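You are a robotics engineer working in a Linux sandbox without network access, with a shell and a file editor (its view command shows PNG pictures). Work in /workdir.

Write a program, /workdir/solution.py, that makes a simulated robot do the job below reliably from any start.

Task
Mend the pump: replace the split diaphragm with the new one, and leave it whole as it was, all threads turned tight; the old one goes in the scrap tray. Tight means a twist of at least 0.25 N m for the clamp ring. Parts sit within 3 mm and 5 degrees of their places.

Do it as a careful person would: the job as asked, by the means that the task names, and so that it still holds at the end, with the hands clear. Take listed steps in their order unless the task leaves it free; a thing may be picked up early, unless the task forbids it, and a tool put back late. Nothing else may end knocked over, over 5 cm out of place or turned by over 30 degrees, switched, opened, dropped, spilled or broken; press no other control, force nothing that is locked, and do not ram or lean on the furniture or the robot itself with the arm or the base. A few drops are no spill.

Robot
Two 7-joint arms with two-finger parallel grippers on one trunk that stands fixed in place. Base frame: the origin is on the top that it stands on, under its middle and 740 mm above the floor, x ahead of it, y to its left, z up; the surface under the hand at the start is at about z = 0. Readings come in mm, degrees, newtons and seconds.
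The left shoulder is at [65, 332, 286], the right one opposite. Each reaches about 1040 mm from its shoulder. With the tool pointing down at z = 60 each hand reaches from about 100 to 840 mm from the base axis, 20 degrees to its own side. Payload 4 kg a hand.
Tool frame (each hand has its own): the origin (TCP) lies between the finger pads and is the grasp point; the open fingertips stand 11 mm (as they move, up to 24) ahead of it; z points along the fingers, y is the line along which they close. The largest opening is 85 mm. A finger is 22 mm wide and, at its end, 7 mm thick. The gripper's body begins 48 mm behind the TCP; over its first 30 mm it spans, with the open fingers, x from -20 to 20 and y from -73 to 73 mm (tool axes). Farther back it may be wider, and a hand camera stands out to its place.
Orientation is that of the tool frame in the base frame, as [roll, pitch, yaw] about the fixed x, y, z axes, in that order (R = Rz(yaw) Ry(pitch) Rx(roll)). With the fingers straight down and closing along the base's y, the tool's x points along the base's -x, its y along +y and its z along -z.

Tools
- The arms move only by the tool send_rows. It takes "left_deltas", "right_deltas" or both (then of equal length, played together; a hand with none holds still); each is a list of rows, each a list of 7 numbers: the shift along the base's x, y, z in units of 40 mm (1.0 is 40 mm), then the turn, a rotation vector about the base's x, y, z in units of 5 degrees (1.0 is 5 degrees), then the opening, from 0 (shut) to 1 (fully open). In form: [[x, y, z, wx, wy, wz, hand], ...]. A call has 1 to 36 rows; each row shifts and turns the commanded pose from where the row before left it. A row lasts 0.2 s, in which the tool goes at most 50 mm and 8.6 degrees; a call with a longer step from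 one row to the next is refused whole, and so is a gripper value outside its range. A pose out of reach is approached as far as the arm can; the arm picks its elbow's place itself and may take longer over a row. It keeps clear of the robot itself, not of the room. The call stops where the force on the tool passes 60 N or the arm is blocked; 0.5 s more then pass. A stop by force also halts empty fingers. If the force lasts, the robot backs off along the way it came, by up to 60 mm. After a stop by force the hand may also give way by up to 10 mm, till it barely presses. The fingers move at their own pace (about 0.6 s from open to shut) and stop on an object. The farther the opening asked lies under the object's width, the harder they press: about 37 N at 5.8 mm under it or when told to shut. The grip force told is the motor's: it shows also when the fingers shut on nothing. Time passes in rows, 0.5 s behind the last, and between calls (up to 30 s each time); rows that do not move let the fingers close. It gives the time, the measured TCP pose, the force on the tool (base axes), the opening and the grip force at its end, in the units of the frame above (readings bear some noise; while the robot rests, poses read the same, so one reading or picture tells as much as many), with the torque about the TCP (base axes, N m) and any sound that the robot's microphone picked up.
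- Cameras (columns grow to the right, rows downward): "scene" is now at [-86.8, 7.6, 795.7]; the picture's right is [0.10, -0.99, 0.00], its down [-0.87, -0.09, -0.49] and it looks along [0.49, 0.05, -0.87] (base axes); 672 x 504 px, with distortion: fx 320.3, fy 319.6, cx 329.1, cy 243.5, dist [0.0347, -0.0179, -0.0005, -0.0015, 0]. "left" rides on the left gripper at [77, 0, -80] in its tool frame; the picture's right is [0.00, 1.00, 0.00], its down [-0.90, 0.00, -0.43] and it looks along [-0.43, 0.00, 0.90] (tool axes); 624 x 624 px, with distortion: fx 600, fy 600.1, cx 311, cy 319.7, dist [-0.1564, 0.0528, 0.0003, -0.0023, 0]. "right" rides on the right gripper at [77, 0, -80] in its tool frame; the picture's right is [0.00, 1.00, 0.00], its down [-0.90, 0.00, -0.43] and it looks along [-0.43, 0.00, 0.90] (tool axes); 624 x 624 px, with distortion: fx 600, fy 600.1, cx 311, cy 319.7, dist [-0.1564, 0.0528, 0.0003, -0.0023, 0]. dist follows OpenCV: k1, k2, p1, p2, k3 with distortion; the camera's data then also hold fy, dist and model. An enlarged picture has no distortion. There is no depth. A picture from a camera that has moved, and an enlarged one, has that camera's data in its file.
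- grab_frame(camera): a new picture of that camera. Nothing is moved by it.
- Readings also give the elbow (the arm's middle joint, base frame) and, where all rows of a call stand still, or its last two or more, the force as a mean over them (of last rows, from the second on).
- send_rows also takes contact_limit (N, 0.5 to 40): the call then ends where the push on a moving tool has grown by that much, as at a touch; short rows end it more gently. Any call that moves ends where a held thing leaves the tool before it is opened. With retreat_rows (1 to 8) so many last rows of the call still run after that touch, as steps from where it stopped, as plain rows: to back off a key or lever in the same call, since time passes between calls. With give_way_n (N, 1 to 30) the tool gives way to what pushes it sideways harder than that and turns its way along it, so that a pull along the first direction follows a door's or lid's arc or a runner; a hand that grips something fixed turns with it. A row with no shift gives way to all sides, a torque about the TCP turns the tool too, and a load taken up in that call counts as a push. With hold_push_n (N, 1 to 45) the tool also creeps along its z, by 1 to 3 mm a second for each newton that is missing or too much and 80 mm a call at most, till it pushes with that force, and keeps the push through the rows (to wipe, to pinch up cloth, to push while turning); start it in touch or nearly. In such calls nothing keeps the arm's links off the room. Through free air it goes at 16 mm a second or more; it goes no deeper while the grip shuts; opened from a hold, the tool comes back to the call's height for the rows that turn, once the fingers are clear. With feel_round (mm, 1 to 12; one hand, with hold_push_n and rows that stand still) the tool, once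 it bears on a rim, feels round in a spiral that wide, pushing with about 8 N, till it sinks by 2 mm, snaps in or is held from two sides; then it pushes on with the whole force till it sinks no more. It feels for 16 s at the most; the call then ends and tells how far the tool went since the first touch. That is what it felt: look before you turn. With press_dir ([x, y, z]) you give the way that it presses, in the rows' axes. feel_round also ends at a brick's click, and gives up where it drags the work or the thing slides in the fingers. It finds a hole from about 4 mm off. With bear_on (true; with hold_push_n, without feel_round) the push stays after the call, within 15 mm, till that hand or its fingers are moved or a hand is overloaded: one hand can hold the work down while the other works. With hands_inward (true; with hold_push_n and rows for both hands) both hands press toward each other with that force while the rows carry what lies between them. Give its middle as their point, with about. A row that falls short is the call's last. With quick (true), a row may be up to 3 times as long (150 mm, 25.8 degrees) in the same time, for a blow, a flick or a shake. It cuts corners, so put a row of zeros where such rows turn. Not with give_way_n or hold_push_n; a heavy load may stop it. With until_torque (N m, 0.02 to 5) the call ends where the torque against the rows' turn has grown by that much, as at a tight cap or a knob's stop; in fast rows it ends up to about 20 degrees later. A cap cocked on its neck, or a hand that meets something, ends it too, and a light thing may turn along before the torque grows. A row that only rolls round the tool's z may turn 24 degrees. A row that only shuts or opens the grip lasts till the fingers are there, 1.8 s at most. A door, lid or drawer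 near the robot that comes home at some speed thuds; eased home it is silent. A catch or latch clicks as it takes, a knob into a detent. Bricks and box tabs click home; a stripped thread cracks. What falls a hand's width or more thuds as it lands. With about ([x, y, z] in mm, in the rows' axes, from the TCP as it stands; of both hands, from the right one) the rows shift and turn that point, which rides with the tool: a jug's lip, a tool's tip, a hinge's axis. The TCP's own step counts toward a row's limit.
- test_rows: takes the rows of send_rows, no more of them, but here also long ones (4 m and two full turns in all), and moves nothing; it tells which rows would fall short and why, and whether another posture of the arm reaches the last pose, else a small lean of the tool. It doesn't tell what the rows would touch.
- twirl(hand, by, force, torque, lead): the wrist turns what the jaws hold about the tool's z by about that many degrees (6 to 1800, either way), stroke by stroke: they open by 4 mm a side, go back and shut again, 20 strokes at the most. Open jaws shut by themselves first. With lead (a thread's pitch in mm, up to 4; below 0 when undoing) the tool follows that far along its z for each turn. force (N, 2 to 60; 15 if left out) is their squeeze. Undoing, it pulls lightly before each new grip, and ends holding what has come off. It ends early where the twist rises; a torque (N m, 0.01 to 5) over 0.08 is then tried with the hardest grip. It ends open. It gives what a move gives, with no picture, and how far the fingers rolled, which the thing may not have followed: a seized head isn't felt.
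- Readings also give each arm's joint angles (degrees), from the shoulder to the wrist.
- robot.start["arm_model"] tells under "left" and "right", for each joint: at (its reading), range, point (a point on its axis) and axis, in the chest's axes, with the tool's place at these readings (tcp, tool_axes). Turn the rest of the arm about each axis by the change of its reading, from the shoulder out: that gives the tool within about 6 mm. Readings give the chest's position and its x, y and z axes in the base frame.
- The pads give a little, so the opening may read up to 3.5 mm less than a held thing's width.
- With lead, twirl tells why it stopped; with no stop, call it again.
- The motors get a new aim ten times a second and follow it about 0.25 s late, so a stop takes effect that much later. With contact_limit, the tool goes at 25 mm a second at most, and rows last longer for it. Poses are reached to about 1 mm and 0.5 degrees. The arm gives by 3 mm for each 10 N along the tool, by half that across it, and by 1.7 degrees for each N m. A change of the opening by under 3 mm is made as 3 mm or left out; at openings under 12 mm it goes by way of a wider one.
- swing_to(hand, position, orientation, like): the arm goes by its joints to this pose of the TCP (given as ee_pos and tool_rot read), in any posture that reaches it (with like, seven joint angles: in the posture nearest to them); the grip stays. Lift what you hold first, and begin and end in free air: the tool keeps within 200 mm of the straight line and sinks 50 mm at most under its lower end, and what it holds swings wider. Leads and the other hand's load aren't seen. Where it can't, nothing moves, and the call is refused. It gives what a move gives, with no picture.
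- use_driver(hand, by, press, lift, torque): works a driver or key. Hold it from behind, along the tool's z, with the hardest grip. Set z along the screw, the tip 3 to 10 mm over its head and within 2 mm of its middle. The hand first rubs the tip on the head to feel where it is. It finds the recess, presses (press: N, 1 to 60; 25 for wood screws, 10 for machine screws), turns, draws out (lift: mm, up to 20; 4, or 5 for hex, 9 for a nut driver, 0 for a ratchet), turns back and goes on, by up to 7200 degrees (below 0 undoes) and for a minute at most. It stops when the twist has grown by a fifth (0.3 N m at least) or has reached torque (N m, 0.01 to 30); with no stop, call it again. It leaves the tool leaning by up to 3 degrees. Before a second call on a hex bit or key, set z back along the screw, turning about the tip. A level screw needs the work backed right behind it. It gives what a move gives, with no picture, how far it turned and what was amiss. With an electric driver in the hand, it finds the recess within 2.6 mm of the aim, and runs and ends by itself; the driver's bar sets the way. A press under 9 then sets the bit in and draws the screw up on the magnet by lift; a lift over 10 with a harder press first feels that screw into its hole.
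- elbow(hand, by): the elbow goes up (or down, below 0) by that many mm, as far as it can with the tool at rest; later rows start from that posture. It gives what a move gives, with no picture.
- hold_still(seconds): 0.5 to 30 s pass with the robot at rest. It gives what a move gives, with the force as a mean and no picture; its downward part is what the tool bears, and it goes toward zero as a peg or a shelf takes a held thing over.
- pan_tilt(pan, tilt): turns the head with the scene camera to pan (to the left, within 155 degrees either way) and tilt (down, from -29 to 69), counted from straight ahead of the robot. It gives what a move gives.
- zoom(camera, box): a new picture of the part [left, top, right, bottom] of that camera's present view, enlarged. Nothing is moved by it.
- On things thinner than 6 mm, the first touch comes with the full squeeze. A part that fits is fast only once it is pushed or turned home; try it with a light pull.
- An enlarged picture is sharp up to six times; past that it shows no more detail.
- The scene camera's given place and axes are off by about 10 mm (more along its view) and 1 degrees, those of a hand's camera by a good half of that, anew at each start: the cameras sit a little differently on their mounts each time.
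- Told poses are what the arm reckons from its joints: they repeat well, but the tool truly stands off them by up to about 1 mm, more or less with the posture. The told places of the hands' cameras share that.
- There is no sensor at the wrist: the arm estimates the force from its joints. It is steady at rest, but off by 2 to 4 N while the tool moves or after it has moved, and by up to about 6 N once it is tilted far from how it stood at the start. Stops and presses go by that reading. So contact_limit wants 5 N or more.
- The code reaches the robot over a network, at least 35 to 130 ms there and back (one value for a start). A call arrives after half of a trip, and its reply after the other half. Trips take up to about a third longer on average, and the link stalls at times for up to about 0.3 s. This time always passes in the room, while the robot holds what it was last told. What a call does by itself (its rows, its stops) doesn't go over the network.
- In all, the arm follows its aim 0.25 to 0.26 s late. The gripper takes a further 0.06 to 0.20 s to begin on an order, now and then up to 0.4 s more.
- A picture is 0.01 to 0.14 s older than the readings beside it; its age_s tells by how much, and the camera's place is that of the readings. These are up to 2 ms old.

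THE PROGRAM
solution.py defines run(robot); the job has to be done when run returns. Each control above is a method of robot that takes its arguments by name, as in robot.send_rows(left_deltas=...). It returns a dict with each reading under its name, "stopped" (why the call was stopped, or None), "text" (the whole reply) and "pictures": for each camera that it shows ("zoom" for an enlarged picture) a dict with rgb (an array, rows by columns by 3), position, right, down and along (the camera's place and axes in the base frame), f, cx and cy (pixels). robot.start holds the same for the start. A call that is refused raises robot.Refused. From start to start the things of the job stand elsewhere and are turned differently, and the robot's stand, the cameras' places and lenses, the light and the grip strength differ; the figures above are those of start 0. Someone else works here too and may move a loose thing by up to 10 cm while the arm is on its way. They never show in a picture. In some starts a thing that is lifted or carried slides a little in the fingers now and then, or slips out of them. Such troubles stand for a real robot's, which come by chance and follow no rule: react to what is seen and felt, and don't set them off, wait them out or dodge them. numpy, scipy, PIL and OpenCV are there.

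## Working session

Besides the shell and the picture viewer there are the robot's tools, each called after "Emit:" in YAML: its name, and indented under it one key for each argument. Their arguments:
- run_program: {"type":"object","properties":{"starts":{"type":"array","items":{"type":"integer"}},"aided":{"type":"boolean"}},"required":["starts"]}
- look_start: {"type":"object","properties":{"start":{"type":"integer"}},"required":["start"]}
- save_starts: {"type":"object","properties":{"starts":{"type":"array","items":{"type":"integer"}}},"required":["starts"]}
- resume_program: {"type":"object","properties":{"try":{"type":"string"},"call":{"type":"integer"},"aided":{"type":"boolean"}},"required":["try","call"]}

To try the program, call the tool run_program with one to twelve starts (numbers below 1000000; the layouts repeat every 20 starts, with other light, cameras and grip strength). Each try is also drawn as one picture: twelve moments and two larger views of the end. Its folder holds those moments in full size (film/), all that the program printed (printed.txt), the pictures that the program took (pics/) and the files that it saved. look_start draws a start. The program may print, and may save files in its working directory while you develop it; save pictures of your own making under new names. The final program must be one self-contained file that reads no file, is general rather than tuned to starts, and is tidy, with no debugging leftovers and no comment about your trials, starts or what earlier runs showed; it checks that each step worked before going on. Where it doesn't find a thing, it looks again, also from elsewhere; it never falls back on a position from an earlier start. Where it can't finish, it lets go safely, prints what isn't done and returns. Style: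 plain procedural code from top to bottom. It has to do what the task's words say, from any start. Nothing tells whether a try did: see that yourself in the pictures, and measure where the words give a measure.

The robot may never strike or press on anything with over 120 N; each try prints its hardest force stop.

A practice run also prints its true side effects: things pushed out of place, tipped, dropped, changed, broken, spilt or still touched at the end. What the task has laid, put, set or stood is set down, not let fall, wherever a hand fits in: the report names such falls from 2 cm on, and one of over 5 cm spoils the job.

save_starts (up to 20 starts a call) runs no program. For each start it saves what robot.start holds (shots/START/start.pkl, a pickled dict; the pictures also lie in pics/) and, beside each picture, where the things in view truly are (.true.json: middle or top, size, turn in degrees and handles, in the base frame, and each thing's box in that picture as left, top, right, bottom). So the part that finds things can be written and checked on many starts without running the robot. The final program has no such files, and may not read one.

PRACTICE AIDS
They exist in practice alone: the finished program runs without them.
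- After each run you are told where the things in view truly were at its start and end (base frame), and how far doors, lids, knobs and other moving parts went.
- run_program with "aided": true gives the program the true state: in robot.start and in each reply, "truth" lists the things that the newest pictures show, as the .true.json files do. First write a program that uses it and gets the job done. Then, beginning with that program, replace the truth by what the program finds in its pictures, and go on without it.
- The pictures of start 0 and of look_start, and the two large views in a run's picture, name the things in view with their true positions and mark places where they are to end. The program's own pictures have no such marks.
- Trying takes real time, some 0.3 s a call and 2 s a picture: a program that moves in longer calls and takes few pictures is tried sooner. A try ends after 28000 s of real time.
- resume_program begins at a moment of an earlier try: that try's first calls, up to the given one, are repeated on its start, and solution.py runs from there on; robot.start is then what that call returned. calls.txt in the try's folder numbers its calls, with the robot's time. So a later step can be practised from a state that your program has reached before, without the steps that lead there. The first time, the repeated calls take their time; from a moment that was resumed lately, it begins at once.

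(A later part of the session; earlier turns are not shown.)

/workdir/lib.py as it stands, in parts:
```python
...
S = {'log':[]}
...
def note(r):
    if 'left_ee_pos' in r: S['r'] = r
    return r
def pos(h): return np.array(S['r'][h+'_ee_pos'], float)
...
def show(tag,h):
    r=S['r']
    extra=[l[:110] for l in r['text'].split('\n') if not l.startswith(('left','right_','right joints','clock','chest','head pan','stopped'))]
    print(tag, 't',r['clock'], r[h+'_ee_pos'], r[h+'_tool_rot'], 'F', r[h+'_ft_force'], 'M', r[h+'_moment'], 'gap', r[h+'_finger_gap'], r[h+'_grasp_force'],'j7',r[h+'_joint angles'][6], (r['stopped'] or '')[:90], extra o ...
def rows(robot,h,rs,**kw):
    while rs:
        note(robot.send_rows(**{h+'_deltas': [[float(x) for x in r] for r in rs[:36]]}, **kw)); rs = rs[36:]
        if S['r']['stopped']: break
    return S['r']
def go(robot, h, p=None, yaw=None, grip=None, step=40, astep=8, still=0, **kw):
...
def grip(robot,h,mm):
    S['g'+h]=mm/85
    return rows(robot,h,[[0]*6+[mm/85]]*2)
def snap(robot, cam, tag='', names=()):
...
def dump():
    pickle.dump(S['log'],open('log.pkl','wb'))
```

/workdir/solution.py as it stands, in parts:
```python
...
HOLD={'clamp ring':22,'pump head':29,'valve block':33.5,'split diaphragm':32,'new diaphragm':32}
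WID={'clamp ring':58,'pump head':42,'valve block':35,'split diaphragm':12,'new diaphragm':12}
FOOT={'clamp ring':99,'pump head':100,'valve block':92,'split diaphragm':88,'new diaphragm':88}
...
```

Emit:
run_program:
  starts: [11]
  aided: true

```text
start 11: the program ran to its end; ended at 182 s after 133 calls; force stops 0; side effects: none; picture: runs/007_start11/film.png
truly, at the start (base frame, mm): new diaphragm middle [286.0, -243.0, 10.0], turned 57.0 degrees; pump head middle [220.0, -100.0, 123.0], turned -90.0 degrees; clamp ring middle [220.0, -100.0, 101.0], turned -90.0 degrees; scrap tray inside top [250.0, 170.0, 4.0], turned -90.0 degrees; pump leaflet middle [471.0, 3.0, 133.0], turned -77.0 degrees; scrap tray middle [250.0, 170.0, 13.0], turned -90.0 degrees
truly, at the end (base frame, mm): new diaphragm middle [286.0, -243.0, 10.0], turned 57.0 degrees; valve block middle [171.0, 31.0, 12.0], turned -92.0 degrees; pump head middle [346.0, -170.0, 23.0], turned -93.0 degrees; clamp ring middle [340.0, -329.0, 9.0], turned -31.0 degrees; split diaphragm middle [250.0, 171.0, 14.0], turned -90.0 degrees; scrap tray inside top [250.0, 170.0, 4.0], turned -90.0 degrees; scrap tray middle [250.0, 170.0, 13.0], turned -90.0 degrees; pump leaflet middle [471.0, 3.0, 133.0], turned -77.0 degrees
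ead pump head [220.0, -100.0, 123.0] yaw -93.0 tilt 0
up t 131.0 [219.8, -100.3, 179.9] [-179.8, -0.1, 90.0] F [0.5, -0.9, -1.2] M [0.0, 0.18, -0.17] gap 42.2 32.3 j7 -5.9  
      T held pump head pump head [220.0, -100.0, 174.0] yaw -93.0 tilt 1
      T over pump head [346.0, -170.0, 174.0] yaw -93.0 tilt 0
down t 137.8 [345.9, -170.0, 29.1] [179.9, 0.1, 89.6] F [1.7, 0.0, 0.2] M [-0.3, 0.29, -0.05] gap 42.2 32.0 j7 -7.3 stopped in row 15 (right hand): the force on the tool changed by as much as was asked; the 
      T put pump head pump head [346.0, -170.0, 23.0] yaw -93.0 tilt 0
      T above valve block valve block [220.0, -100.0, 104.0] yaw -91.0 tilt 0
at t 145.8 [220.7, -99.9, 125.9] [179.8, 0.1, 90.2] F [0.7, 0.6, 0.3] M [-0.39, 0.04, 0.0] gap 51.2 0.0 j7 -11.9  
grip t 147.7 [221.1, -100.2, 126.0] [179.8, 0.1, 90.2] F [0.8, 0.7, 0.4] M [-0.34, 0.02, -0.02] gap 34.9 32.3 j7 -11.8  
      T gripped valve block valve block [221.0, -100.0, 104.0] yaw -91.0 tilt 0
up t 150.6 [220.3, -100.3, 179.8] [179.8, 0.1, 90.1] F [2.2, 1.2, -1.2] M [-0.21, 0.45, -0.13] gap 34.9 32.1 j7 -3.9  
      T held valve block valve block [220.0, -100.0, 158.0] yaw -91.0 tilt 0
      T over valve block [169.0, 31.0, 157.0] yaw -91.0 tilt 1
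down t 157.7 [170.5, 30.2, 33.7] [179.7, 0.0, 89.7] F [0.9, -0.3, 0.7] M [-0.25, 0.16, -0.14] gap 34.9 31.9 j7 -36.3 stopped in row 16 (right hand): the force on the tool changed by as much as was asked; the 
      T put valve block valve block [171.0, 31.0, 12.0] yaw -92.0 tilt 0
      T above split diaphragm split diaphragm [221.0, -100.0, 98.0] yaw -90.0 tilt 0
at t 165.8 [220.6, -100.6, 120.1] [179.6, 0.3, 89.6] F [0.9, 0.2, -1.1] M [-0.28, 0.13, 0.08] gap 18.9 0.0 j7 -11.9  
grip t 167.5 [220.6, -100.5, 120.0] [179.6, 0.2, 89.6] F [1.2, 0.2, -1.2] M [-0.33, 0.17, 0.08] gap 10.2 20.6 j7 -12.0  
      T gripped split diaphragm split diaphragm [221.0, -100.0, 98.0] yaw -90.0 tilt 0
up t 170.8 [220.5, -100.4, 180.2] [-179.9, 0.1, 89.6] F [1.1, 0.7, -1.6] M [-0.08, 0.09, -0.03] gap 10.2 19.5 j7 -2.0  
      T held split diaphragm split diaphragm [220.0, -100.0, 158.0] yaw -90.0 tilt 0
      T over split diaphragm [250.0, 171.0, 158.0] yaw -90.0 tilt 1
down t 177.9 [249.4, 170.4, 36.1] [-179.9, 0.2, 90.1] F [1.5, 0.4, -0.2] M [-0.3, 0.18, -0.06] gap 10.2 19.4 j7 -15.5 stopped in row 13 (right hand): the force on the tool changed by as much as was asked; the 
      T put split diaphragm split diaphragm [250.0, 171.0, 14.0] yaw -90.0 tilt 0
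```

```bash
cd /workdir; R=$(ls -d runs/* | tail -1); echo $R; ls $R; cut -c1-190 $R/printed.txt | head -62; tail -1 $R/calls.txt
```

```text
runs/007_start11
calls.txt
film
film.png
log.pkl
pics
printed.txt
solution.py
a t 1.8 [219.5, -100.2, 259.7] [-179.9, 0.2, 170.0] F [-0.8, -0.2, -1.0] M [-0.11, -0.19, 0.05] gap 85.1 0.1 j7 113.8  
cal t 2.6 [221.0, -99.7, 260.0] [179.8, -0.4, 170.0] F [-1.2, 0.6, -0.7] M [-0.23, -0.42, -0.15] gap 85.1 0.0 j7 115.2  
cal t 5.3 [219.6, -100.3, 260.4] [-179.9, 0.2, 89.9] F [0.1, 0.5, 0.0] M [-0.22, 0.07, -0.1] gap 85.1 0.0 j7 34.3  
cal t 8.0 [219.4, -100.2, 260.4] [179.9, -0.1, 9.8] F [0.1, -0.4, -0.7] M [-0.32, 0.0, 0.04] gap 85.1 0.0 j7 -45.8  
cal t 10.7 [220.3, -100.3, 260.3] [179.9, 0.2, -69.9] F [-0.7, 0.3, 1.7] M [-0.17, -0.03, -0.02] gap 85.1 0.3 j7 -124.6  
cal t 11.8 [220.1, -99.9, 189.7] [-179.9, -0.2, -69.7] F [1.5, 0.0, 0.2] M [-0.16, 0.09, -0.06] gap 85.1 0.1 j7 -122.2  
cal t 14.6 [220.5, -99.9, 189.8] [-179.9, 0.2, 10.2] F [0.5, 0.9, -0.8] M [-0.3, 0.09, -0.03] gap 85.1 0.1 j7 -41.8  
cal t 17.4 [218.9, -99.7, 189.9] [179.9, 0.0, 89.7] F [0.8, -2.0, 0.6] M [-0.04, 0.05, 0.04] gap 85.1 0.0 j7 35.4  
cal t 20.2 [220.4, -99.8, 189.9] [179.9, 0.0, 169.9] F [1.0, -1.3, -0.5] M [0.17, 0.08, -0.31] gap 85.1 0.1 j7 114.6  
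small t 23.8 [220.5, -100.0, 189.7] [-179.7, 0.0, 90.1] F [1.6, -1.0, -1.0] M [-0.11, 0.28, 0.05] gap 85.1 0.0 j7 36.9  
small t 24.6 [220.5, -100.0, 189.8] [-179.7, 0.0, 90.1] F [1.5, -0.9, -1.0] M [-0.11, 0.28, 0.05] gap 85.1 0.0 j7 36.9  
small t 25.4 [220.5, -100.0, 189.8] [-179.7, 0.0, 90.1] F [1.4, -0.7, -1.1] M [-0.14, 0.26, 0.05] gap 85.1 0.0 j7 36.9  
small t 26.2 [221.3, -100.2, 189.8] [-179.7, 0.0, 90.1] F [1.8, -1.1, -0.6] M [0.03, 0.36, 0.04] gap 85.1 0.0 j7 37.1  
small t 27.0 [221.2, -100.2, 189.7] [-179.7, 0.0, 90.1] F [1.5, -1.2, -0.6] M [0.05, 0.33, 0.03] gap 85.1 0.2 j7 37.1  
small t 27.8 [221.2, -100.2, 189.7] [-179.7, 0.0, 90.1] F [1.5, -1.0, -0.6] M [0.02, 0.32, 0.04] gap 85.1 0.0 j7 37.1  
small t 28.6 [221.2, -100.2, 189.7] [-179.7, 0.0, 90.1] F [1.4, -1.1, -0.7] M [0.04, 0.31, 0.03] gap 85.1 0.0 j7 37.1  
small t 29.4 [220.1, -100.0, 189.7] [-179.7, 0.1, 90.1] F [1.4, -1.0, -0.2] M [0.1, 0.24, -0.01] gap 85.1 0.0 j7 36.9  
small t 30.2 [220.2, -99.9, 189.8] [-179.7, 0.0, 90.1] F [1.1, -1.2, -0.5] M [0.14, 0.2, 0.0] gap 85.1 0.0 j7 36.9  
small t 31.0 [220.2, -100.0, 189.8] [-179.7, 0.0, 90.1] F [1.4, -1.1, -0.4] M [0.12, 0.22, 0.0] gap 85.1 0.1 j7 36.9  
small t 31.8 [220.2, -100.0, 189.8] [-179.7, 0.0, 90.1] F [1.4, -1.2, -0.5] M [0.13, 0.24, 0.01] gap 85.1 0.1 j7 36.9  
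small t 32.6 [220.2, -100.0, 189.8] [-179.7, 0.0, 90.1] F [1.4, -1.2, -0.3] M [0.13, 0.24, 0.01] gap 85.1 0.1 j7 36.9  
at t 40.6 [220.2, -99.5, 114.1] [179.6, 0.1, -80.0] F [0.4, -1.0, 1.2] M [-0.07, 0.05, -0.17] gap 72.3 0.1 j7 -122.7  
grip t 42.5 [220.5, -99.4, 114.1] [179.7, 0.1, -79.9] F [0.4, -0.6, 1.0] M [-0.03, -0.02, -0.02] gap 57.3 32.6 j7 -122.8  
  break t 43.3 [220.4, -99.4, 114.1] [179.7, 0.1, -76.3] F [0.1, -0.1, 1.7] M [0.35, 0.06, 0.06] gap 57.3 32.6 j7 -119.7  
  break t 44.1 [220.4, -99.4, 114.2] [179.7, 0.1, -72.3] F [0.5, -0.3, 1.7] M [-0.24, 0.15, -0.07] gap 57.3 32.1 j7 -116.3  
  break t 44.9 [220.4, -99.4, 114.2] [179.7, 0.1, -68.2] F [0.6, 0.2, 1.2] M [-0.38, 0.12, -0.2] gap 57.3 32.3 j7 -112.9  
  break t 45.7 [220.3, -99.4, 114.2] [179.7, 0.1, -64.0] F [0.3, 0.3, 0.8] M [-0.21, 0.05, -0.05] gap 57.3 32.0 j7 -109.3  
  break t 46.5 [220.3, -99.4, 114.2] [179.7, 0.1, -60.1] F [1.0, 0.5, 0.5] M [-0.31, 0.13, -0.03] gap 57.3 31.8 j7 -106.1  
  break t 47.3 [220.3, -99.4, 114.2] [179.7, 0.1, -56.3] F [1.4, -0.2, 0.1] M [-0.21, 0.13, -0.15] gap 57.3 32.0 j7 -102.9  
turned t 50.8 [220.5, -100.0, 115.4] [179.7, 0.2, 164.2] F [-1.8, -2.5, 1.3] M [-0.26, -0.03, 0.09] gap 57.3 32.6 j7 37.7  
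pull t 52.2 [220.5, -100.1, 115.4] [179.7, 0.0, 164.0] F [0.0, -3.6, 2.6] M [0.2, -0.2, 0.05] gap 57.3 31.9 j7 37.9 stopped in row 3 (right hand): the force on the tool changed by as much as
      T stroke pump head [220.0, -100.0, 123.0] yaw -90.0 tilt 0
      T stroke clamp ring [220.0, -100.0, 102.0] yaw 154.0 tilt 0
grip t 60.7 [220.6, -100.3, 116.0] [-179.8, 0.0, -79.9] F [3.1, -1.8, 2.4] M [0.0, -0.07, -0.08] gap 57.3 32.3 j7 -82.4  
turned t 64.0 [219.6, -99.6, 117.3] [179.7, 0.1, 160.1] F [-0.5, 1.7, -0.1] M [0.05, -0.1, -0.06] gap 57.3 32.1 j7 34.9  
pull t 65.3 [219.5, -99.6, 117.3] [179.8, 0.1, 160.2] F [2.2, 1.2, -0.3] M [0.05, -0.02, -0.07] gap 57.3 31.6 j7 35.0 stopped in row 4 (right hand): the force on the tool changed by as much 
      T stroke pump head [220.0, -100.0, 123.0] yaw -90.0 tilt 0
      T stroke clamp ring [220.0, -100.0, 104.0] yaw 34.0 tilt 0
grip t 73.8 [220.6, -100.2, 116.5] [-179.9, -0.3, -80.0] F [1.5, 0.4, 1.3] M [-0.35, 0.14, 0.03] gap 57.9 32.4 j7 -83.1  
turned t 77.4 [219.8, -99.7, 117.8] [179.6, -0.3, 160.5] F [-1.5, 3.0, -3.2] M [-0.08, 0.04, -0.24] gap 57.9 32.5 j7 35.7  
pull t 78.6 [219.9, -99.7, 117.8] [179.6, -0.3, 160.7] F [-0.8, 1.2, -2.4] M [-0.16, 0.11, -0.21] gap 57.9 31.8 j7 36.0 stopped in row 3 (right hand): the force on the tool changed by as muc
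      T stroke pump head [220.0, -100.0, 123.0] yaw -90.0 tilt 0
      T stroke clamp ring [220.0, -100.0, 105.0] yaw -85.0 tilt 0
grip t 87.0 [220.5, -100.1, 118.0] [-179.8, -0.2, -79.7] F [3.1, -1.0, -1.5] M [-0.26, -0.12, -0.06] gap 57.6 32.2 j7 -82.9  
turned t 90.3 [219.6, -99.8, 119.5] [179.6, -0.1, 160.1] F [0.9, 0.7, 0.1] M [-0.29, 0.09, -0.02] gap 57.6 32.4 j7 35.7  
pull t 91.7 [219.6, -99.7, 119.5] [179.6, -0.1, 160.2] F [0.2, 0.2, 0.3] M [-0.26, 0.23, 0.07] gap 57.6 32.4 j7 35.7 stopped in row 4 (right hand): the force on the tool changed by as much a
      T stroke pump head [220.0, -100.0, 123.0] yaw -90.0 tilt 0
      T stroke clamp ring [220.0, -100.0, 106.0] yaw 154.0 tilt 0
grip t 99.9 [220.6, -100.4, 118.7] [-179.8, 0.1, -79.7] F [1.6, 0.0, -1.5] M [-0.24, 0.29, -0.13] gap 57.3 31.9 j7 -83.2  
turned t 104.1 [220.4, -100.1, 120.7] [179.9, 0.2, 160.2] F [1.9, 1.1, -0.9] M [-0.36, -0.07, -0.05] gap 57.3 32.1 j7 36.0  
pull t 106.8 [219.1, -99.9, 126.5] [180.0, 0.1, 160.2] F [0.1, 0.4, -0.5] M [-0.2, -0.12, -0.11] gap 57.3 32.5 j7 36.7  
      T stroke pump head [219.0, -100.0, 123.0] yaw -93.0 tilt 0
      T stroke clamp ring [218.0, -100.0, 114.0] yaw 39.0 tilt 1
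up t 109.9 [220.3, -100.0, 185.1] [-179.9, -0.4, 160.2] F [1.8, 1.0, -1.0] M [-0.3, 0.23, 0.01] gap 57.3 32.2 j7 44.0  
      T held clamp ring [219.0, -100.0, 173.0] yaw 39.0 tilt 0
      T over clamp ring [340.0, -330.0, 173.0] yaw -31.0 tilt 1
down t 117.7 [339.9, -330.1, 21.2] [-179.9, 0.0, 90.0] F [-0.4, 0.0, 0.6] M [-0.2, 0.0, 0.06] gap 57.3 32.3 j7 6.2 stopped in row 16 (right hand): the force on the tool changed by as much as
      T put clamp ring clamp ring [340.0, -329.0, 9.0] yaw -31.0 tilt 0
      T above pump head pump head [219.0, -100.0, 123.0] yaw -93.0 tilt 0
at t 126.4 [220.1, -100.2, 129.1] [-179.9, 0.0, 90.0] F [0.9, -0.3, -0.2] M [-0.25, 0.11, -0.09] gap 58.2 0.0 j7 -13.3  
grip t 128.1 [220.2, -100.2, 129.0] [179.7, 0.0, 90.0] F [0.7, -0.2, -0.3] M [-0.19, 0.07, -0.1] gap 42.2 32.1 j7 -13.7  
      T gripped pump head pump head [220.0, -100.0, 123.0] yaw -93.0 tilt 0
133 181.8 s send_rows
```

```bash
cd /workdir; cp runs/007_start11/log.pkl v/log007.pkl; sed -n '1,11p' exp.py > exp_head.py; cat > exp.py <<'EOF'
def run(robot):
  try:
    note(robot.hold_still(seconds=0.5))
    h='right'
    P=np.array([220,-100,0.]); Y=-90
    for n,xy,dyaw in [('new diaphragm',[286,-243],0),('valve block',[171,31],-2),('pump head',[346,-170],-3),('clamp ring',[340,-329.5],0)]:
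        go(robot,h,[*xy,200],Y+dyaw,grip=min(85,WID[n]+20))
        go(robot,h,[*xy,HOLD[n]+50],Y+dyaw); snap(robot,h,'table '+n,[n])
        go(robot,h,[*xy,HOLD[n]],Y+dyaw,step=5,contact_limit=8)
        grip(robot,h,max(0,WID[n]-8)); show('grip',h); snap(robot,h,'gripped '+n,[n])
        go(robot,h,[*xy,190],Y)
        go(robot,h,P+[0,0,190],Y); snap(robot,h,'over '+n,[n])
        top={'new diaphragm':100,'valve block':108,'pump head':115,'clamp ring':146}[n]+HOLD[n]+4
        for off in [3,2,1,0]:
            go(robot,h,P+[off,0,top],Y)
            go(robot,h,P+[off,0,FOOT[n]+HOLD[n]-5],Y,step=1.5,contact_limit=7); show('off %d'%off,h); 
            print('      foot at',round(pos(h)[2]-HOLD[n],1))
            snap(robot,h,'in '+n,[n,'pump head'])
        if n!='clamp ring':
            grip(robot,h,WID[n]+(16 if WID[n]>20 else 7))
            go(robot,h,P+[0,0,170],Y,step=10); snap(robot,h,'done '+n,[n])
            go(robot,h,P+[0,0,200],Y)
  finally: dump()
EOF
cat lib.py exp_head.py exp.py > solution.py
```

```text
(no output)
```

Emit:
resume_program:
  try: "007_start11"
  call: 133
  aided: true

```text
start 11: the program ran to its end; ended at 319 s after 97 calls; force stops 1, the hardest at 64 N; side effects: pump ring is still touched; picture: runs/008_start11/film.png
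truly, at the start (base frame, mm): new diaphragm middle [286.0, -243.0, 10.0], turned 57.0 degrees; pump head middle [220.0, -100.0, 123.0], turned -90.0 degrees; clamp ring middle [220.0, -100.0, 101.0], turned -90.0 degrees; scrap tray inside top [250.0, 170.0, 4.0], turned -90.0 degrees; pump leaflet middle [471.0, 3.0, 133.0], turned -77.0 degrees; scrap tray middle [250.0, 170.0, 13.0], turned -90.0 degrees
truly, at the end (base frame, mm): pump head middle [221.0, -100.0, 123.0], turned -86.0 degrees; clamp ring middle [220.0, -100.0, 107.0], turned -34.0 degrees; split diaphragm middle [250.0, 171.0, 14.0], turned -90.0 degrees; scrap tray inside top [250.0, 170.0, 4.0], turned -90.0 degrees; pump leaflet middle [471.0, 3.0, 133.0], turned -77.0 degrees; scrap tray middle [250.0, 170.0, 13.0], turned -90.0 degrees
, 0.1] M [-0.17, 0.22, -0.06] gap 42.2 32.8 j7 -2.2 stopped in row 15 (right hand): the force on the tool changed by as much as was asked; the 
      foot at 99.2
      T in pump head pump head [221.0, -100.0, 123.0] yaw -90.0 tilt 0
off 0 t 276.2 [220.2, -99.7, 128.1] [179.9, 0.0, 90.3] F [-0.1, -0.5, 0.8] M [-0.12, -0.11, -0.07] gap 42.2 33.2 j7 -1.8 stopped in row 15 (right hand): the force on the tool changed by as much as was asked; the 
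      foot at 99.1
      T in pump head pump head [220.0, -99.0, 123.0] yaw -90.0 tilt 0
      T done pump head pump head [220.0, -99.0, 123.0] yaw -90.0 tilt 0
      T table clamp ring clamp ring [340.0, -329.0, 9.0] yaw -31.0 tilt 0
grip t 289.8 [339.7, -329.8, 22.4] [179.9, -0.1, 90.0] F [-0.4, -0.9, -1.3] M [-0.05, -0.03, -0.01] gap 57.3 31.8 j7 17.1  
      T gripped clamp ring clamp ring [340.0, -329.0, 9.0] yaw -32.0 tilt 0
      T over clamp ring clamp ring [220.0, -99.0, 176.0] yaw -32.0 tilt 0
off 3 t 300.4 [223.5, -100.0, 136.4] [180.0, 0.0, 89.9] F [0.5, -0.1, -0.9] M [-0.09, 0.08, 0.1] gap 57.3 32.4 j7 1.0 stopped in row 26 (right hand): the force on the tool changed by as much as was asked; the 
      foot at 114.4
      T in clamp ring pump head [220.0, -99.0, 123.0] yaw -90.0 tilt 0
      T in clamp ring clamp ring [223.0, -100.0, 123.0] yaw -32.0 tilt 0
off 2 t 307.5 [221.1, -99.9, 134.5] [180.0, 0.0, 89.9] F [-0.5, 1.0, -0.9] M [-0.21, 0.02, -0.19] gap 57.3 31.8 j7 0.7 stopped in row 28 (right hand): the force on the tool changed by as much as was asked; the 
      foot at 112.5
      T in clamp ring pump head [220.0, -99.0, 123.0] yaw -90.0 tilt 0
      T in clamp ring clamp ring [221.0, -100.0, 121.0] yaw -32.0 tilt 0
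off 1 t 316.3 [220.3, -100.7, 120.6] [-179.9, 0.1, 90.0] F [-2.6, -0.9, 1.9] M [0.08, 0.04, -0.17] gap 57.3 32.2 j7 -1.4 stopped in row 36 (right hand): the force on the tool changed by as much as was asked; the 
      foot at 98.6
      T in clamp ring pump head [221.0, -100.0, 123.0] yaw -86.0 tilt 0
      T in clamp ring clamp ring [220.0, -100.0, 107.0] yaw -31.0 tilt 0
off 0 t 318.6 [220.2, -101.4, 127.2] [-179.8, 0.2, 89.9] F [-0.9, -0.9, 0.5] M [-0.05, -0.02, 0.03] gap 57.0 32.5 j7 0.3 stopped in row 3 (right hand): the force on the tool changed by as much as was asked; the  ['stops so far: 1, the hardest at 64 N']
      foot at 105.2
      T in clamp ring pump head [221.0, -100.0, 123.0] yaw -86.0 tilt 0
      T in clamp ring clamp ring [220.0, -100.0, 107.0] yaw -34.0 tilt 0
```

```bash
cd /workdir; R=$(ls -d runs/* | tail -1); echo $R; cut -c1-150 $R/printed.txt | head -52; tail -1 $R/calls.txt; cp $R/log.pkl v/log008.pkl
```

```text
runs/008_start11
      T table new diaphragm new diaphragm [286.0, -243.0, 10.0] yaw 57.0 tilt 0
grip t 191.5 [286.4, -242.8, 31.9] [-179.7, 0.0, 89.9] F [1.5, -1.2, -0.9] M [0.07, 0.17, 0.05] gap 10.2 20.3 j7 -10.4  
      T gripped new diaphragm new diaphragm [286.0, -243.0, 10.0] yaw 57.0 tilt 0
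      T over new diaphragm new diaphragm [220.0, -100.0, 168.0] yaw 57.0 tilt 0
off 3 t 197.9 [223.4, -99.1, 130.0] [-179.7, -0.1, 90.0] F [1.8, -0.6, 0.0] M [-0.12, 0.38, -0.21] gap 10.2 20.3 j7 -5.2 stopped in row 7 (right hand)
      foot at 98.0
      T in new diaphragm new diaphragm [223.0, -100.0, 108.0] yaw 57.0 tilt 1
      T in new diaphragm pump head [346.0, -170.0, 23.0] yaw -93.0 tilt 0
off 2 t 202.3 [221.9, -99.4, 119.6] [179.8, 0.0, 90.0] F [1.5, 0.0, 0.7] M [-0.27, 0.34, -0.06] gap 10.2 20.3 j7 -7.7 stopped in row 14 (right hand): 
      foot at 87.6
      T in new diaphragm new diaphragm [222.0, -100.0, 98.0] yaw 57.0 tilt 0
      T in new diaphragm pump head [346.0, -170.0, 23.0] yaw -93.0 tilt 0
off 1 t 206.6 [220.9, -99.5, 119.7] [-179.7, 0.0, 90.0] F [0.7, -0.9, 0.4] M [-0.17, 0.08, 0.03] gap 10.2 20.2 j7 -6.8 stopped in row 14 (right hand):
      foot at 87.7
      T in new diaphragm new diaphragm [221.0, -100.0, 98.0] yaw 56.0 tilt 0
      T in new diaphragm pump head [346.0, -170.0, 23.0] yaw -93.0 tilt 0
off 0 t 210.9 [220.4, -99.7, 119.6] [-179.7, -0.1, 89.9] F [0.1, -1.0, 0.0] M [-0.05, 0.1, -0.15] gap 10.2 20.2 j7 -6.6 stopped in row 14 (right hand)
      foot at 87.6
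      T in new diaphragm new diaphragm [220.0, -100.0, 98.0] yaw 55.0 tilt 0
      T in new diaphragm pump head [346.0, -170.0, 23.0] yaw -93.0 tilt 0
      T done new diaphragm new diaphragm [220.0, -100.0, 98.0] yaw 55.0 tilt 0
      T table valve block valve block [171.0, 31.0, 12.0] yaw -92.0 tilt 0
grip t 224.6 [170.5, 30.7, 33.5] [-179.8, 0.2, 88.0] F [0.8, -0.7, 0.8] M [-0.16, 0.02, -0.11] gap 34.9 31.6 j7 -33.0  
      T gripped valve block valve block [170.0, 31.0, 12.0] yaw -92.0 tilt 0
      T over valve block valve block [219.0, -99.0, 168.0] yaw -90.0 tilt 0
off 3 t 230.4 [223.6, -100.0, 139.2] [-179.6, 0.1, 89.8] F [0.5, 0.1, -0.5] M [0.02, 0.17, -0.24] gap 34.9 32.4 j7 -1.4 stopped in row 6 (right hand):
      foot at 105.7
      T in valve block valve block [223.0, -100.0, 118.0] yaw -90.0 tilt 0
      T in valve block pump head [346.0, -170.0, 23.0] yaw -93.0 tilt 0
off 2 t 235.0 [220.8, -99.8, 125.3] [180.0, 0.2, 89.8] F [0.9, 0.2, 0.1] M [-0.09, 0.26, 0.04] gap 34.9 32.7 j7 -4.7 stopped in row 15 (right hand): t
      foot at 91.8
      T in valve block valve block [221.0, -100.0, 104.0] yaw -90.0 tilt 0
      T in valve block pump head [346.0, -170.0, 23.0] yaw -93.0 tilt 0
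off 1 t 239.6 [220.8, -99.6, 125.3] [-179.8, 0.0, 89.9] F [-0.9, 1.1, 0.3] M [-0.34, -0.16, -0.2] gap 34.9 32.9 j7 -4.0 stopped in row 16 (right hand)
      foot at 91.8
      T in valve block valve block [221.0, -100.0, 104.0] yaw -90.0 tilt 0
      T in valve block pump head [346.0, -170.0, 23.0] yaw -93.0 tilt 0
off 0 t 244.4 [219.6, -100.4, 125.1] [179.6, 0.0, 90.2] F [0.3, -0.7, 0.2] M [0.13, 0.16, -0.12] gap 34.9 32.1 j7 -4.2 stopped in row 16 (right hand):
      foot at 91.6
      T in valve block valve block [220.0, -100.0, 104.0] yaw -90.0 tilt 0
      T in valve block pump head [346.0, -170.0, 23.0] yaw -93.0 tilt 0
      T done valve block valve block [220.0, -100.0, 104.0] yaw -90.0 tilt 0
      T table pump head pump head [346.0, -170.0, 23.0] yaw -93.0 tilt 0
grip t 257.6 [347.4, -170.4, 28.5] [179.9, 0.0, 86.7] F [0.3, 0.2, 0.8] M [-0.25, 0.0, -0.15] gap 42.2 32.5 j7 0.3  
      T gripped pump head pump head [347.0, -170.0, 23.0] yaw -93.0 tilt 0
      T over pump head pump head [220.0, -99.0, 184.0] yaw -90.0 tilt 0
off 3 t 264.0 [222.8, -100.2, 141.8] [-179.3, 0.2, 90.3] F [-0.1, -0.4, -0.5] M [-0.09, 0.08, -0.13] gap 42.2 32.2 j7 1.3 stopped in row 7 (right hand
      foot at 112.8
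      T in pump head pump head [223.0, -100.0, 137.0] yaw -90.0 tilt 1
off 2 t 267.1 [222.4, -100.3, 141.4] [179.9, -0.1, 89.9] F [-0.2, 0.0, -1.2] M [-0.12, -0.04, -0.04] gap 42.2 32.3 j7 0.3 stopped in row 8 (right hand
      foot at 112.4
      T in pump head pump head [222.0, -100.0, 136.0] yaw -90.0 tilt 0
230 318.7 s grab_frame
```

```bash
cd /workdir; tail -6 runs/008_start11/calls.txt; cat > exp.py <<'EOF'
def run(robot):
  try:
    note(robot.hold_still(seconds=0.5))
    h='right'; S['g'+h]=g=50/85
    P=np.array([220,-100,0.]); Y=-90
    N=['clamp ring','pump head']
    show('s',h)
    rows(robot,h,[[0,0,-2*10/360/40,0,0,-10/5,g]]*12); show('turned',h); snap(robot,h,'t',N)
    for i in range(6):
        z=pos(h)[2]
        grip(robot,h,72)
        rows(robot,h,[[0,0,0,0,0,20/5,72/85]]*(12))
        go(robot,h,P+[0,0,z]); 
        grip(robot,h,50); show('grip',h)
        if i<4:
            rows(robot,h,[[0,0,-2*20/360/40,0,0,-20/5,g]]*12); show('turned',h); snap(robot,h,'t',N)
        else:
            for k in range(40):
                rows(robot,h,[[0,0,-2*3/360/40,0,0,-3/5,g]]*2); show('  step',h)
                if abs(S['r'][h+'_moment'][2])>0.5: break
            snap(robot,h,'t',N)
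            break
  finally: dump()
EOF
cat lib.py exp_head.py exp.py > solution.py
```

```text
225 308.4 s send_rows
226 316.3 s send_rows
227 316.4 s grab_frame
228 317.4 s send_rows
229 318.6 s send_rows
230 318.7 s grab_frame
```

Emit:
resume_program:
  try: "008_start11"
  call: 227
  aided: true

```text
start 11: the program ran to its end; ended at 396 s after 54 calls; force stops 0; side effects: pump ring is still touched; picture: runs/009_start11/film.png
truly, at the start (base frame, mm): new diaphragm middle [286.0, -243.0, 10.0], turned 57.0 degrees; pump head middle [220.0, -100.0, 123.0], turned -90.0 degrees; clamp ring middle [220.0, -100.0, 101.0], turned -90.0 degrees; scrap tray inside top [250.0, 170.0, 4.0], turned -90.0 degrees; pump leaflet middle [471.0, 3.0, 133.0], turned -77.0 degrees; scrap tray middle [250.0, 170.0, 13.0], turned -90.0 degrees
truly, at the end (base frame, mm): pump head middle [219.0, -100.0, 123.0], turned -102.0 degrees; clamp ring middle [220.0, -100.0, 101.0], turned -155.0 degrees; split diaphragm middle [250.0, 171.0, 14.0], turned -90.0 degrees; scrap tray inside top [250.0, 170.0, 4.0], turned -90.0 degrees; pump leaflet middle [471.0, 3.0, 133.0], turned -77.0 degrees; scrap tray middle [250.0, 170.0, 13.0], turned -90.0 degrees
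.3 32.4 j7 70.7  
  step t 375.8 [221.0, -99.8, 123.2] [179.8, -0.2, -173.8] F [0.4, -1.2, 1.2] M [-0.17, 0.09, -0.05] gap 57.3 32.4 j7 65.9  
  step t 377.0 [221.0, -99.9, 123.1] [179.8, -0.2, -180.0] F [-0.2, 1.0, 0.5] M [-0.38, 0.05, -0.19] gap 57.3 32.1 j7 61.0  
  step t 378.0 [221.0, -100.0, 123.1] [179.8, -0.2, 174.2] F [0.6, -1.8, 1.4] M [0.16, 0.26, -0.02] gap 57.3 32.5 j7 55.9  
  step t 379.0 [221.0, -100.1, 123.0] [179.8, -0.2, 168.1] F [0.3, -0.2, 0.9] M [-0.14, 0.12, 0.13] gap 57.3 32.5 j7 51.1  
  step t 380.8 [220.8, -99.9, 123.1] [179.8, -0.2, 162.3] F [-0.4, 1.6, 0.4] M [-0.34, -0.01, 0.02] gap 57.3 32.3 j7 46.6  
  step t 381.8 [220.7, -99.9, 123.1] [179.8, -0.2, 156.0] F [0.3, 0.1, -1.0] M [-0.05, -0.03, 0.04] gap 57.3 32.6 j7 41.8  
  step t 382.8 [220.7, -100.0, 123.1] [179.8, -0.2, 150.2] F [0.8, -1.4, -1.1] M [0.1, 0.23, -0.01] gap 57.3 32.4 j7 37.4  
  step t 384.6 [220.6, -100.1, 123.1] [179.8, -0.2, 144.1] F [1.3, -0.7, -0.3] M [0.0, 0.28, 0.06] gap 57.3 31.6 j7 32.7  
  step t 385.6 [220.5, -100.2, 123.0] [179.8, -0.3, 138.0] F [2.5, -0.4, -4.8] M [0.22, 0.49, -0.15] gap 57.3 31.9 j7 27.6  
  step t 386.5 [220.5, -100.2, 123.0] [179.8, -0.3, 132.3] F [2.4, -0.7, -4.1] M [-0.11, 0.44, 0.08] gap 57.3 32.0 j7 23.4  
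  step t 387.6 [220.4, -100.3, 123.0] [179.8, -0.3, 126.0] F [2.9, -0.5, -5.9] M [0.12, 0.42, -0.2] gap 57.3 32.1 j7 18.8  
  step t 388.6 [220.3, -100.3, 123.0] [179.8, -0.3, 120.3] F [1.4, -1.6, -5.0] M [0.07, 0.4, 0.03] gap 57.3 32.3 j7 14.7  
  step t 389.6 [220.3, -100.3, 122.9] [179.8, -0.3, 114.1] F [0.9, -3.0, -5.8] M [-0.12, 0.44, -0.06] gap 57.3 31.4 j7 10.2  
  step t 390.6 [220.2, -100.6, 122.8] [179.7, -0.3, 108.0] F [0.9, -3.5, -5.3] M [0.0, 0.23, -0.25] gap 57.3 31.9 j7 5.7  
  step t 391.6 [220.1, -100.6, 122.8] [179.8, -0.2, 102.2] F [0.4, -4.9, -5.0] M [0.1, 0.14, -0.04] gap 57.3 32.3 j7 0.5  
  step t 392.6 [220.0, -100.6, 122.8] [179.8, -0.2, 96.0] F [-0.2, -3.4, -5.6] M [0.05, -0.05, 0.15] gap 57.3 32.4 j7 -3.9  
  step t 394.2 [220.4, -100.0, 123.3] [179.9, 0.0, 90.3] F [-3.3, -1.1, -3.2] M [-0.05, 0.01, -0.07] gap 57.3 32.5 j7 -7.8  
  step t 395.2 [220.4, -99.7, 123.5] [-179.9, 0.0, 85.0] F [-1.6, -1.5, -1.3] M [-0.11, 0.22, 0.44] gap 57.0 32.4 j7 -11.3  
  step t 396.1 [220.4, -99.2, 124.0] [-179.9, 0.0, 79.4] F [0.2, -0.4, -0.6] M [-0.1, 0.2, 0.62] gap 57.3 32.2 j7 -15.3  
      T t pump head [219.0, -100.0, 123.0] yaw -102.0 tilt 0
      T t clamp ring [220.0, -100.0, 101.0] yaw -155.0 tilt 0
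```

```bash
cd /workdir; R=$(ls -d runs/* | tail -1); echo $R; cut -c1-135 $R/printed.txt | head -42; tail -1 $R/calls.txt
```

```text
runs/009_start11
s t 313.7 [222.1, -100.7, 133.2] [-179.9, -0.1, 90.0] F [1.6, 1.0, -1.4] M [-0.28, 0.33, -0.09] gap 57.3 31.9 j7 1.6  
turned t 316.7 [222.0, -100.7, 131.7] [-179.8, -0.1, -29.7] F [1.8, -1.2, 0.3] M [0.07, 0.32, -0.11] gap 57.3 31.7 j7 -95.7  
      T t pump head [221.0, -100.0, 123.0] yaw -102.0 tilt 0
      T t clamp ring [222.0, -101.0, 120.0] yaw -152.0 tilt 1
grip t 325.5 [219.5, -100.2, 131.0] [180.0, 0.1, -149.8] F [-0.3, -0.5, -0.6] M [-0.11, -0.02, -0.07] gap 57.9 31.6 j7 86.3  
turned t 328.9 [221.1, -100.1, 129.5] [-179.8, 0.1, -30.3] F [4.2, -4.3, -0.4] M [-0.02, -0.09, -0.07] gap 57.9 32.7 j7 -40.9  
      T t pump head [219.0, -100.0, 123.0] yaw -102.0 tilt 0
      T t clamp ring [220.0, -100.0, 106.0] yaw -26.0 tilt 0
grip t 336.7 [219.4, -100.4, 129.2] [-180.0, 0.2, -149.8] F [1.6, 0.4, -0.6] M [-0.15, 0.32, -0.12] gap 57.0 31.9 j7 85.8  
turned t 340.1 [221.2, -100.3, 127.7] [-179.6, 0.1, -30.0] F [4.3, 1.6, 0.1] M [-0.23, -0.02, -0.08] gap 57.0 32.1 j7 -40.0  
      T t pump head [219.0, -100.0, 123.0] yaw -102.0 tilt 0
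      T t clamp ring [220.0, -100.0, 104.0] yaw 93.0 tilt 0
grip t 347.6 [219.7, -100.3, 127.4] [179.9, -0.2, -149.9] F [1.1, -0.6, -0.8] M [0.01, 0.11, -0.03] gap 57.6 31.9 j7 85.7  
turned t 351.0 [220.8, -100.0, 126.2] [-179.7, -0.4, -30.4] F [4.0, -3.1, -0.2] M [-0.32, 0.06, -0.04] gap 57.6 32.1 j7 -40.0  
      T t pump head [219.0, -100.0, 123.0] yaw -102.0 tilt 0
      T t clamp ring [220.0, -100.0, 103.0] yaw -148.0 tilt 0
grip t 358.8 [219.2, -100.1, 126.1] [-179.7, -0.3, -149.9] F [-0.2, 0.9, 0.2] M [-0.34, 0.07, 0.02] gap 57.9 31.9 j7 85.4  
turned t 362.2 [221.1, -100.5, 123.9] [-179.4, -0.5, -30.1] F [2.9, -0.7, 0.5] M [0.07, -0.03, -0.04] gap 57.9 32.9 j7 -38.8  
      T t pump head [219.0, -100.0, 123.0] yaw -102.0 tilt 0
      T t clamp ring [220.0, -100.0, 102.0] yaw -27.0 tilt 0
grip t 371.7 [220.8, -99.6, 123.3] [179.5, 0.1, -150.0] F [0.8, 1.6, -0.6] M [0.31, 0.18, -0.03] gap 57.3 32.1 j7 85.2  
  step t 372.7 [220.9, -99.6, 123.3] [179.6, -0.2, -155.8] F [-0.3, 1.3, -1.5] M [0.09, -0.08, -0.03] gap 57.3 32.2 j7 80.7  
  step t 373.7 [221.0, -99.7, 123.2] [179.6, -0.4, -161.9] F [-0.6, 0.2, 0.9] M [0.25, 0.09, -0.14] gap 57.3 31.9 j7 75.7  
  step t 374.7 [221.0, -99.8, 123.2] [179.7, -0.2, -167.8] F [-0.9, 0.3, 1.1] M [0.11, 0.04, -0.18] gap 57.3 32.4 j7 70.7  
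  step t 375.8 [221.0, -99.8, 123.2] [179.8, -0.2, -173.8] F [0.4, -1.2, 1.2] M [-0.17, 0.09, -0.05] gap 57.3 32.4 j7 65.9  
  step t 377.0 [221.0, -99.9, 123.1] [179.8, -0.2, -180.0] F [-0.2, 1.0, 0.5] M [-0.38, 0.05, -0.19] gap 57.3 32.1 j7 61.0  
  step t 378.0 [221.0, -100.0, 123.1] [179.8, -0.2, 174.2] F [0.6, -1.8, 1.4] M [0.16, 0.26, -0.02] gap 57.3 32.5 j7 55.9  
  step t 379.0 [221.0, -100.1, 123.0] [179.8, -0.2, 168.1] F [0.3, -0.2, 0.9] M [-0.14, 0.12, 0.13] gap 57.3 32.5 j7 51.1  
  step t 380.8 [220.8, -99.9, 123.1] [179.8, -0.2, 162.3] F [-0.4, 1.6, 0.4] M [-0.34, -0.01, 0.02] gap 57.3 32.3 j7 46.6  
  step t 381.8 [220.7, -99.9, 123.1] [179.8, -0.2, 156.0] F [0.3, 0.1, -1.0] M [-0.05, -0.03, 0.04] gap 57.3 32.6 j7 41.8  
  step t 382.8 [220.7, -100.0, 123.1] [179.8, -0.2, 150.2] F [0.8, -1.4, -1.1] M [0.1, 0.23, -0.01] gap 57.3 32.4 j7 37.4  
  step t 384.6 [220.6, -100.1, 123.1] [179.8, -0.2, 144.1] F [1.3, -0.7, -0.3] M [0.0, 0.28, 0.06] gap 57.3 31.6 j7 32.7  
  step t 385.6 [220.5, -100.2, 123.0] [179.8, -0.3, 138.0] F [2.5, -0.4, -4.8] M [0.22, 0.49, -0.15] gap 57.3 31.9 j7 27.6  
  step t 386.5 [220.5, -100.2, 123.0] [179.8, -0.3, 132.3] F [2.4, -0.7, -4.1] M [-0.11, 0.44, 0.08] gap 57.3 32.0 j7 23.4  
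  step t 387.6 [220.4, -100.3, 123.0] [179.8, -0.3, 126.0] F [2.9, -0.5, -5.9] M [0.12, 0.42, -0.2] gap 57.3 32.1 j7 18.8  
  step t 388.6 [220.3, -100.3, 123.0] [179.8, -0.3, 120.3] F [1.4, -1.6, -5.0] M [0.07, 0.4, 0.03] gap 57.3 32.3 j7 14.7  
  step t 389.6 [220.3, -100.3, 122.9] [179.8, -0.3, 114.1] F [0.9, -3.0, -5.8] M [-0.12, 0.44, -0.06] gap 57.3 31.4 j7 10.2  
  step t 390.6 [220.2, -100.6, 122.8] [179.7, -0.3, 108.0] F [0.9, -3.5, -5.3] M [0.0, 0.23, -0.25] gap 57.3 31.9 j7 5.7  
  step t 391.6 [220.1, -100.6, 122.8] [179.8, -0.2, 102.2] F [0.4, -4.9, -5.0] M [0.1, 0.14, -0.04] gap 57.3 32.3 j7 0.5  
  step t 392.6 [220.0, -100.6, 122.8] [179.8, -0.2, 96.0] F [-0.2, -3.4, -5.6] M [0.05, -0.05, 0.15] gap 57.3 32.4 j7 -3.9  
  step t 394.2 [220.4, -100.0, 123.3] [179.9, 0.0, 90.3] F [-3.3, -1.1, -3.2] M [-0.05, 0.01, -0.07] gap 57.3 32.5 j7 -7.8  
  step t 395.2 [220.4, -99.7, 123.5] [-179.9, 0.0, 85.0] F [-1.6, -1.5, -1.3] M [-0.11, 0.22, 0.44] gap 57.0 32.4 j7 -11.3  
281 396.2 s grab_frame
```

```bash
cd /workdir; cat > logmont.py <<'EOF'
import sys,pickle,cv2,numpy as np
L=pickle.load(open(sys.argv[1],'rb')); cols=int(sys.argv[2]); size=int(sys.argv[3]); idx=[int(a) for a in sys.argv[4:]]
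if not idx: print([(i,e['tag']) for i,e in enumerate(L)]); sys.exit()
ims=[]
for i in idx:
    im=cv2.resize(L[i]['pic']['rgb'][:,:,::-1],(size,size),interpolation=cv2.INTER_AREA).copy(); cv2.putText(im,f"{i} {L[i]['tag']}",(4,16),0,0.5,(0,255,255),1); ims.append(im)
while len(ims)%cols: ims.append(np.zeros_like(ims[0]))
cv2.imwrite('v/a.png',np.vstack([np.hstack(ims[i:i+cols]) for i in range(0,len(ims),cols)]))
EOF
python3 logmont.py v/log007.pkl 1 1; python3 logmont.py v/log008.pkl 1 1;  python3 logmont.py v/log007.pkl 4 400 0 1 2 3 4 5 6 7
```

```text
[(0, 'cal'), (1, 'cal'), (2, 'cal'), (3, 'cal'), (4, 'cal'), (5, 'cal'), (6, 'cal'), (7, 'cal'), (8, 'stroke'), (9, 'stroke'), (10, 'stroke'), (11, 'stroke'), (12, 'stroke'), (13, 'held'), (14, 'over'), (15, 'put clamp ring'), (16, 'above pump head'), (17, 'gripped pump head'), (18, 'held pump head'), (19, 'over'), (20, 'put pump head'), (21, 'above valve block'), (22, 'gripped valve block'), (23, 'held valve block'), (24, 'over'), (25, 'put valve block'), (26, 'above split diaphragm'), (27, 'gripped split diaphragm'), (28, 'held split diaphragm'), (29, 'over'), (30, 'put split diaphragm')]
[(0, 'table new diaphragm'), (1, 'gripped new diaphragm'), (2, 'over new diaphragm'), (3, 'in new diaphragm'), (4, 'in new diaphragm'), (5, 'in new diaphragm'), (6, 'in new diaphragm'), (7, 'done new diaphragm'), (8, 'table valve block'), (9, 'gripped valve block'), (10, 'over valve block'), (11, 'in valve block'), (12, 'in valve block'), (13, 'in valve block'), (14, 'in valve block'), (15, 'done valve block'), (16, 'table pump head'), (17, 'gripped pump head'), (18, 'over pump head'), (19, 'in pump head'), (20, 'in pump head'), (21, 'in pump head'), (22, 'in pump head'), (23, 'done pump head'), (24, 'table clamp ring'), (25, 'gripped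 clamp ring'), (26, 'over clamp ring'), (27, 'in clamp ring'), (28, 'in clamp ring'), (29, 'in clamp ring'), (30, 'in clamp ring')]
```

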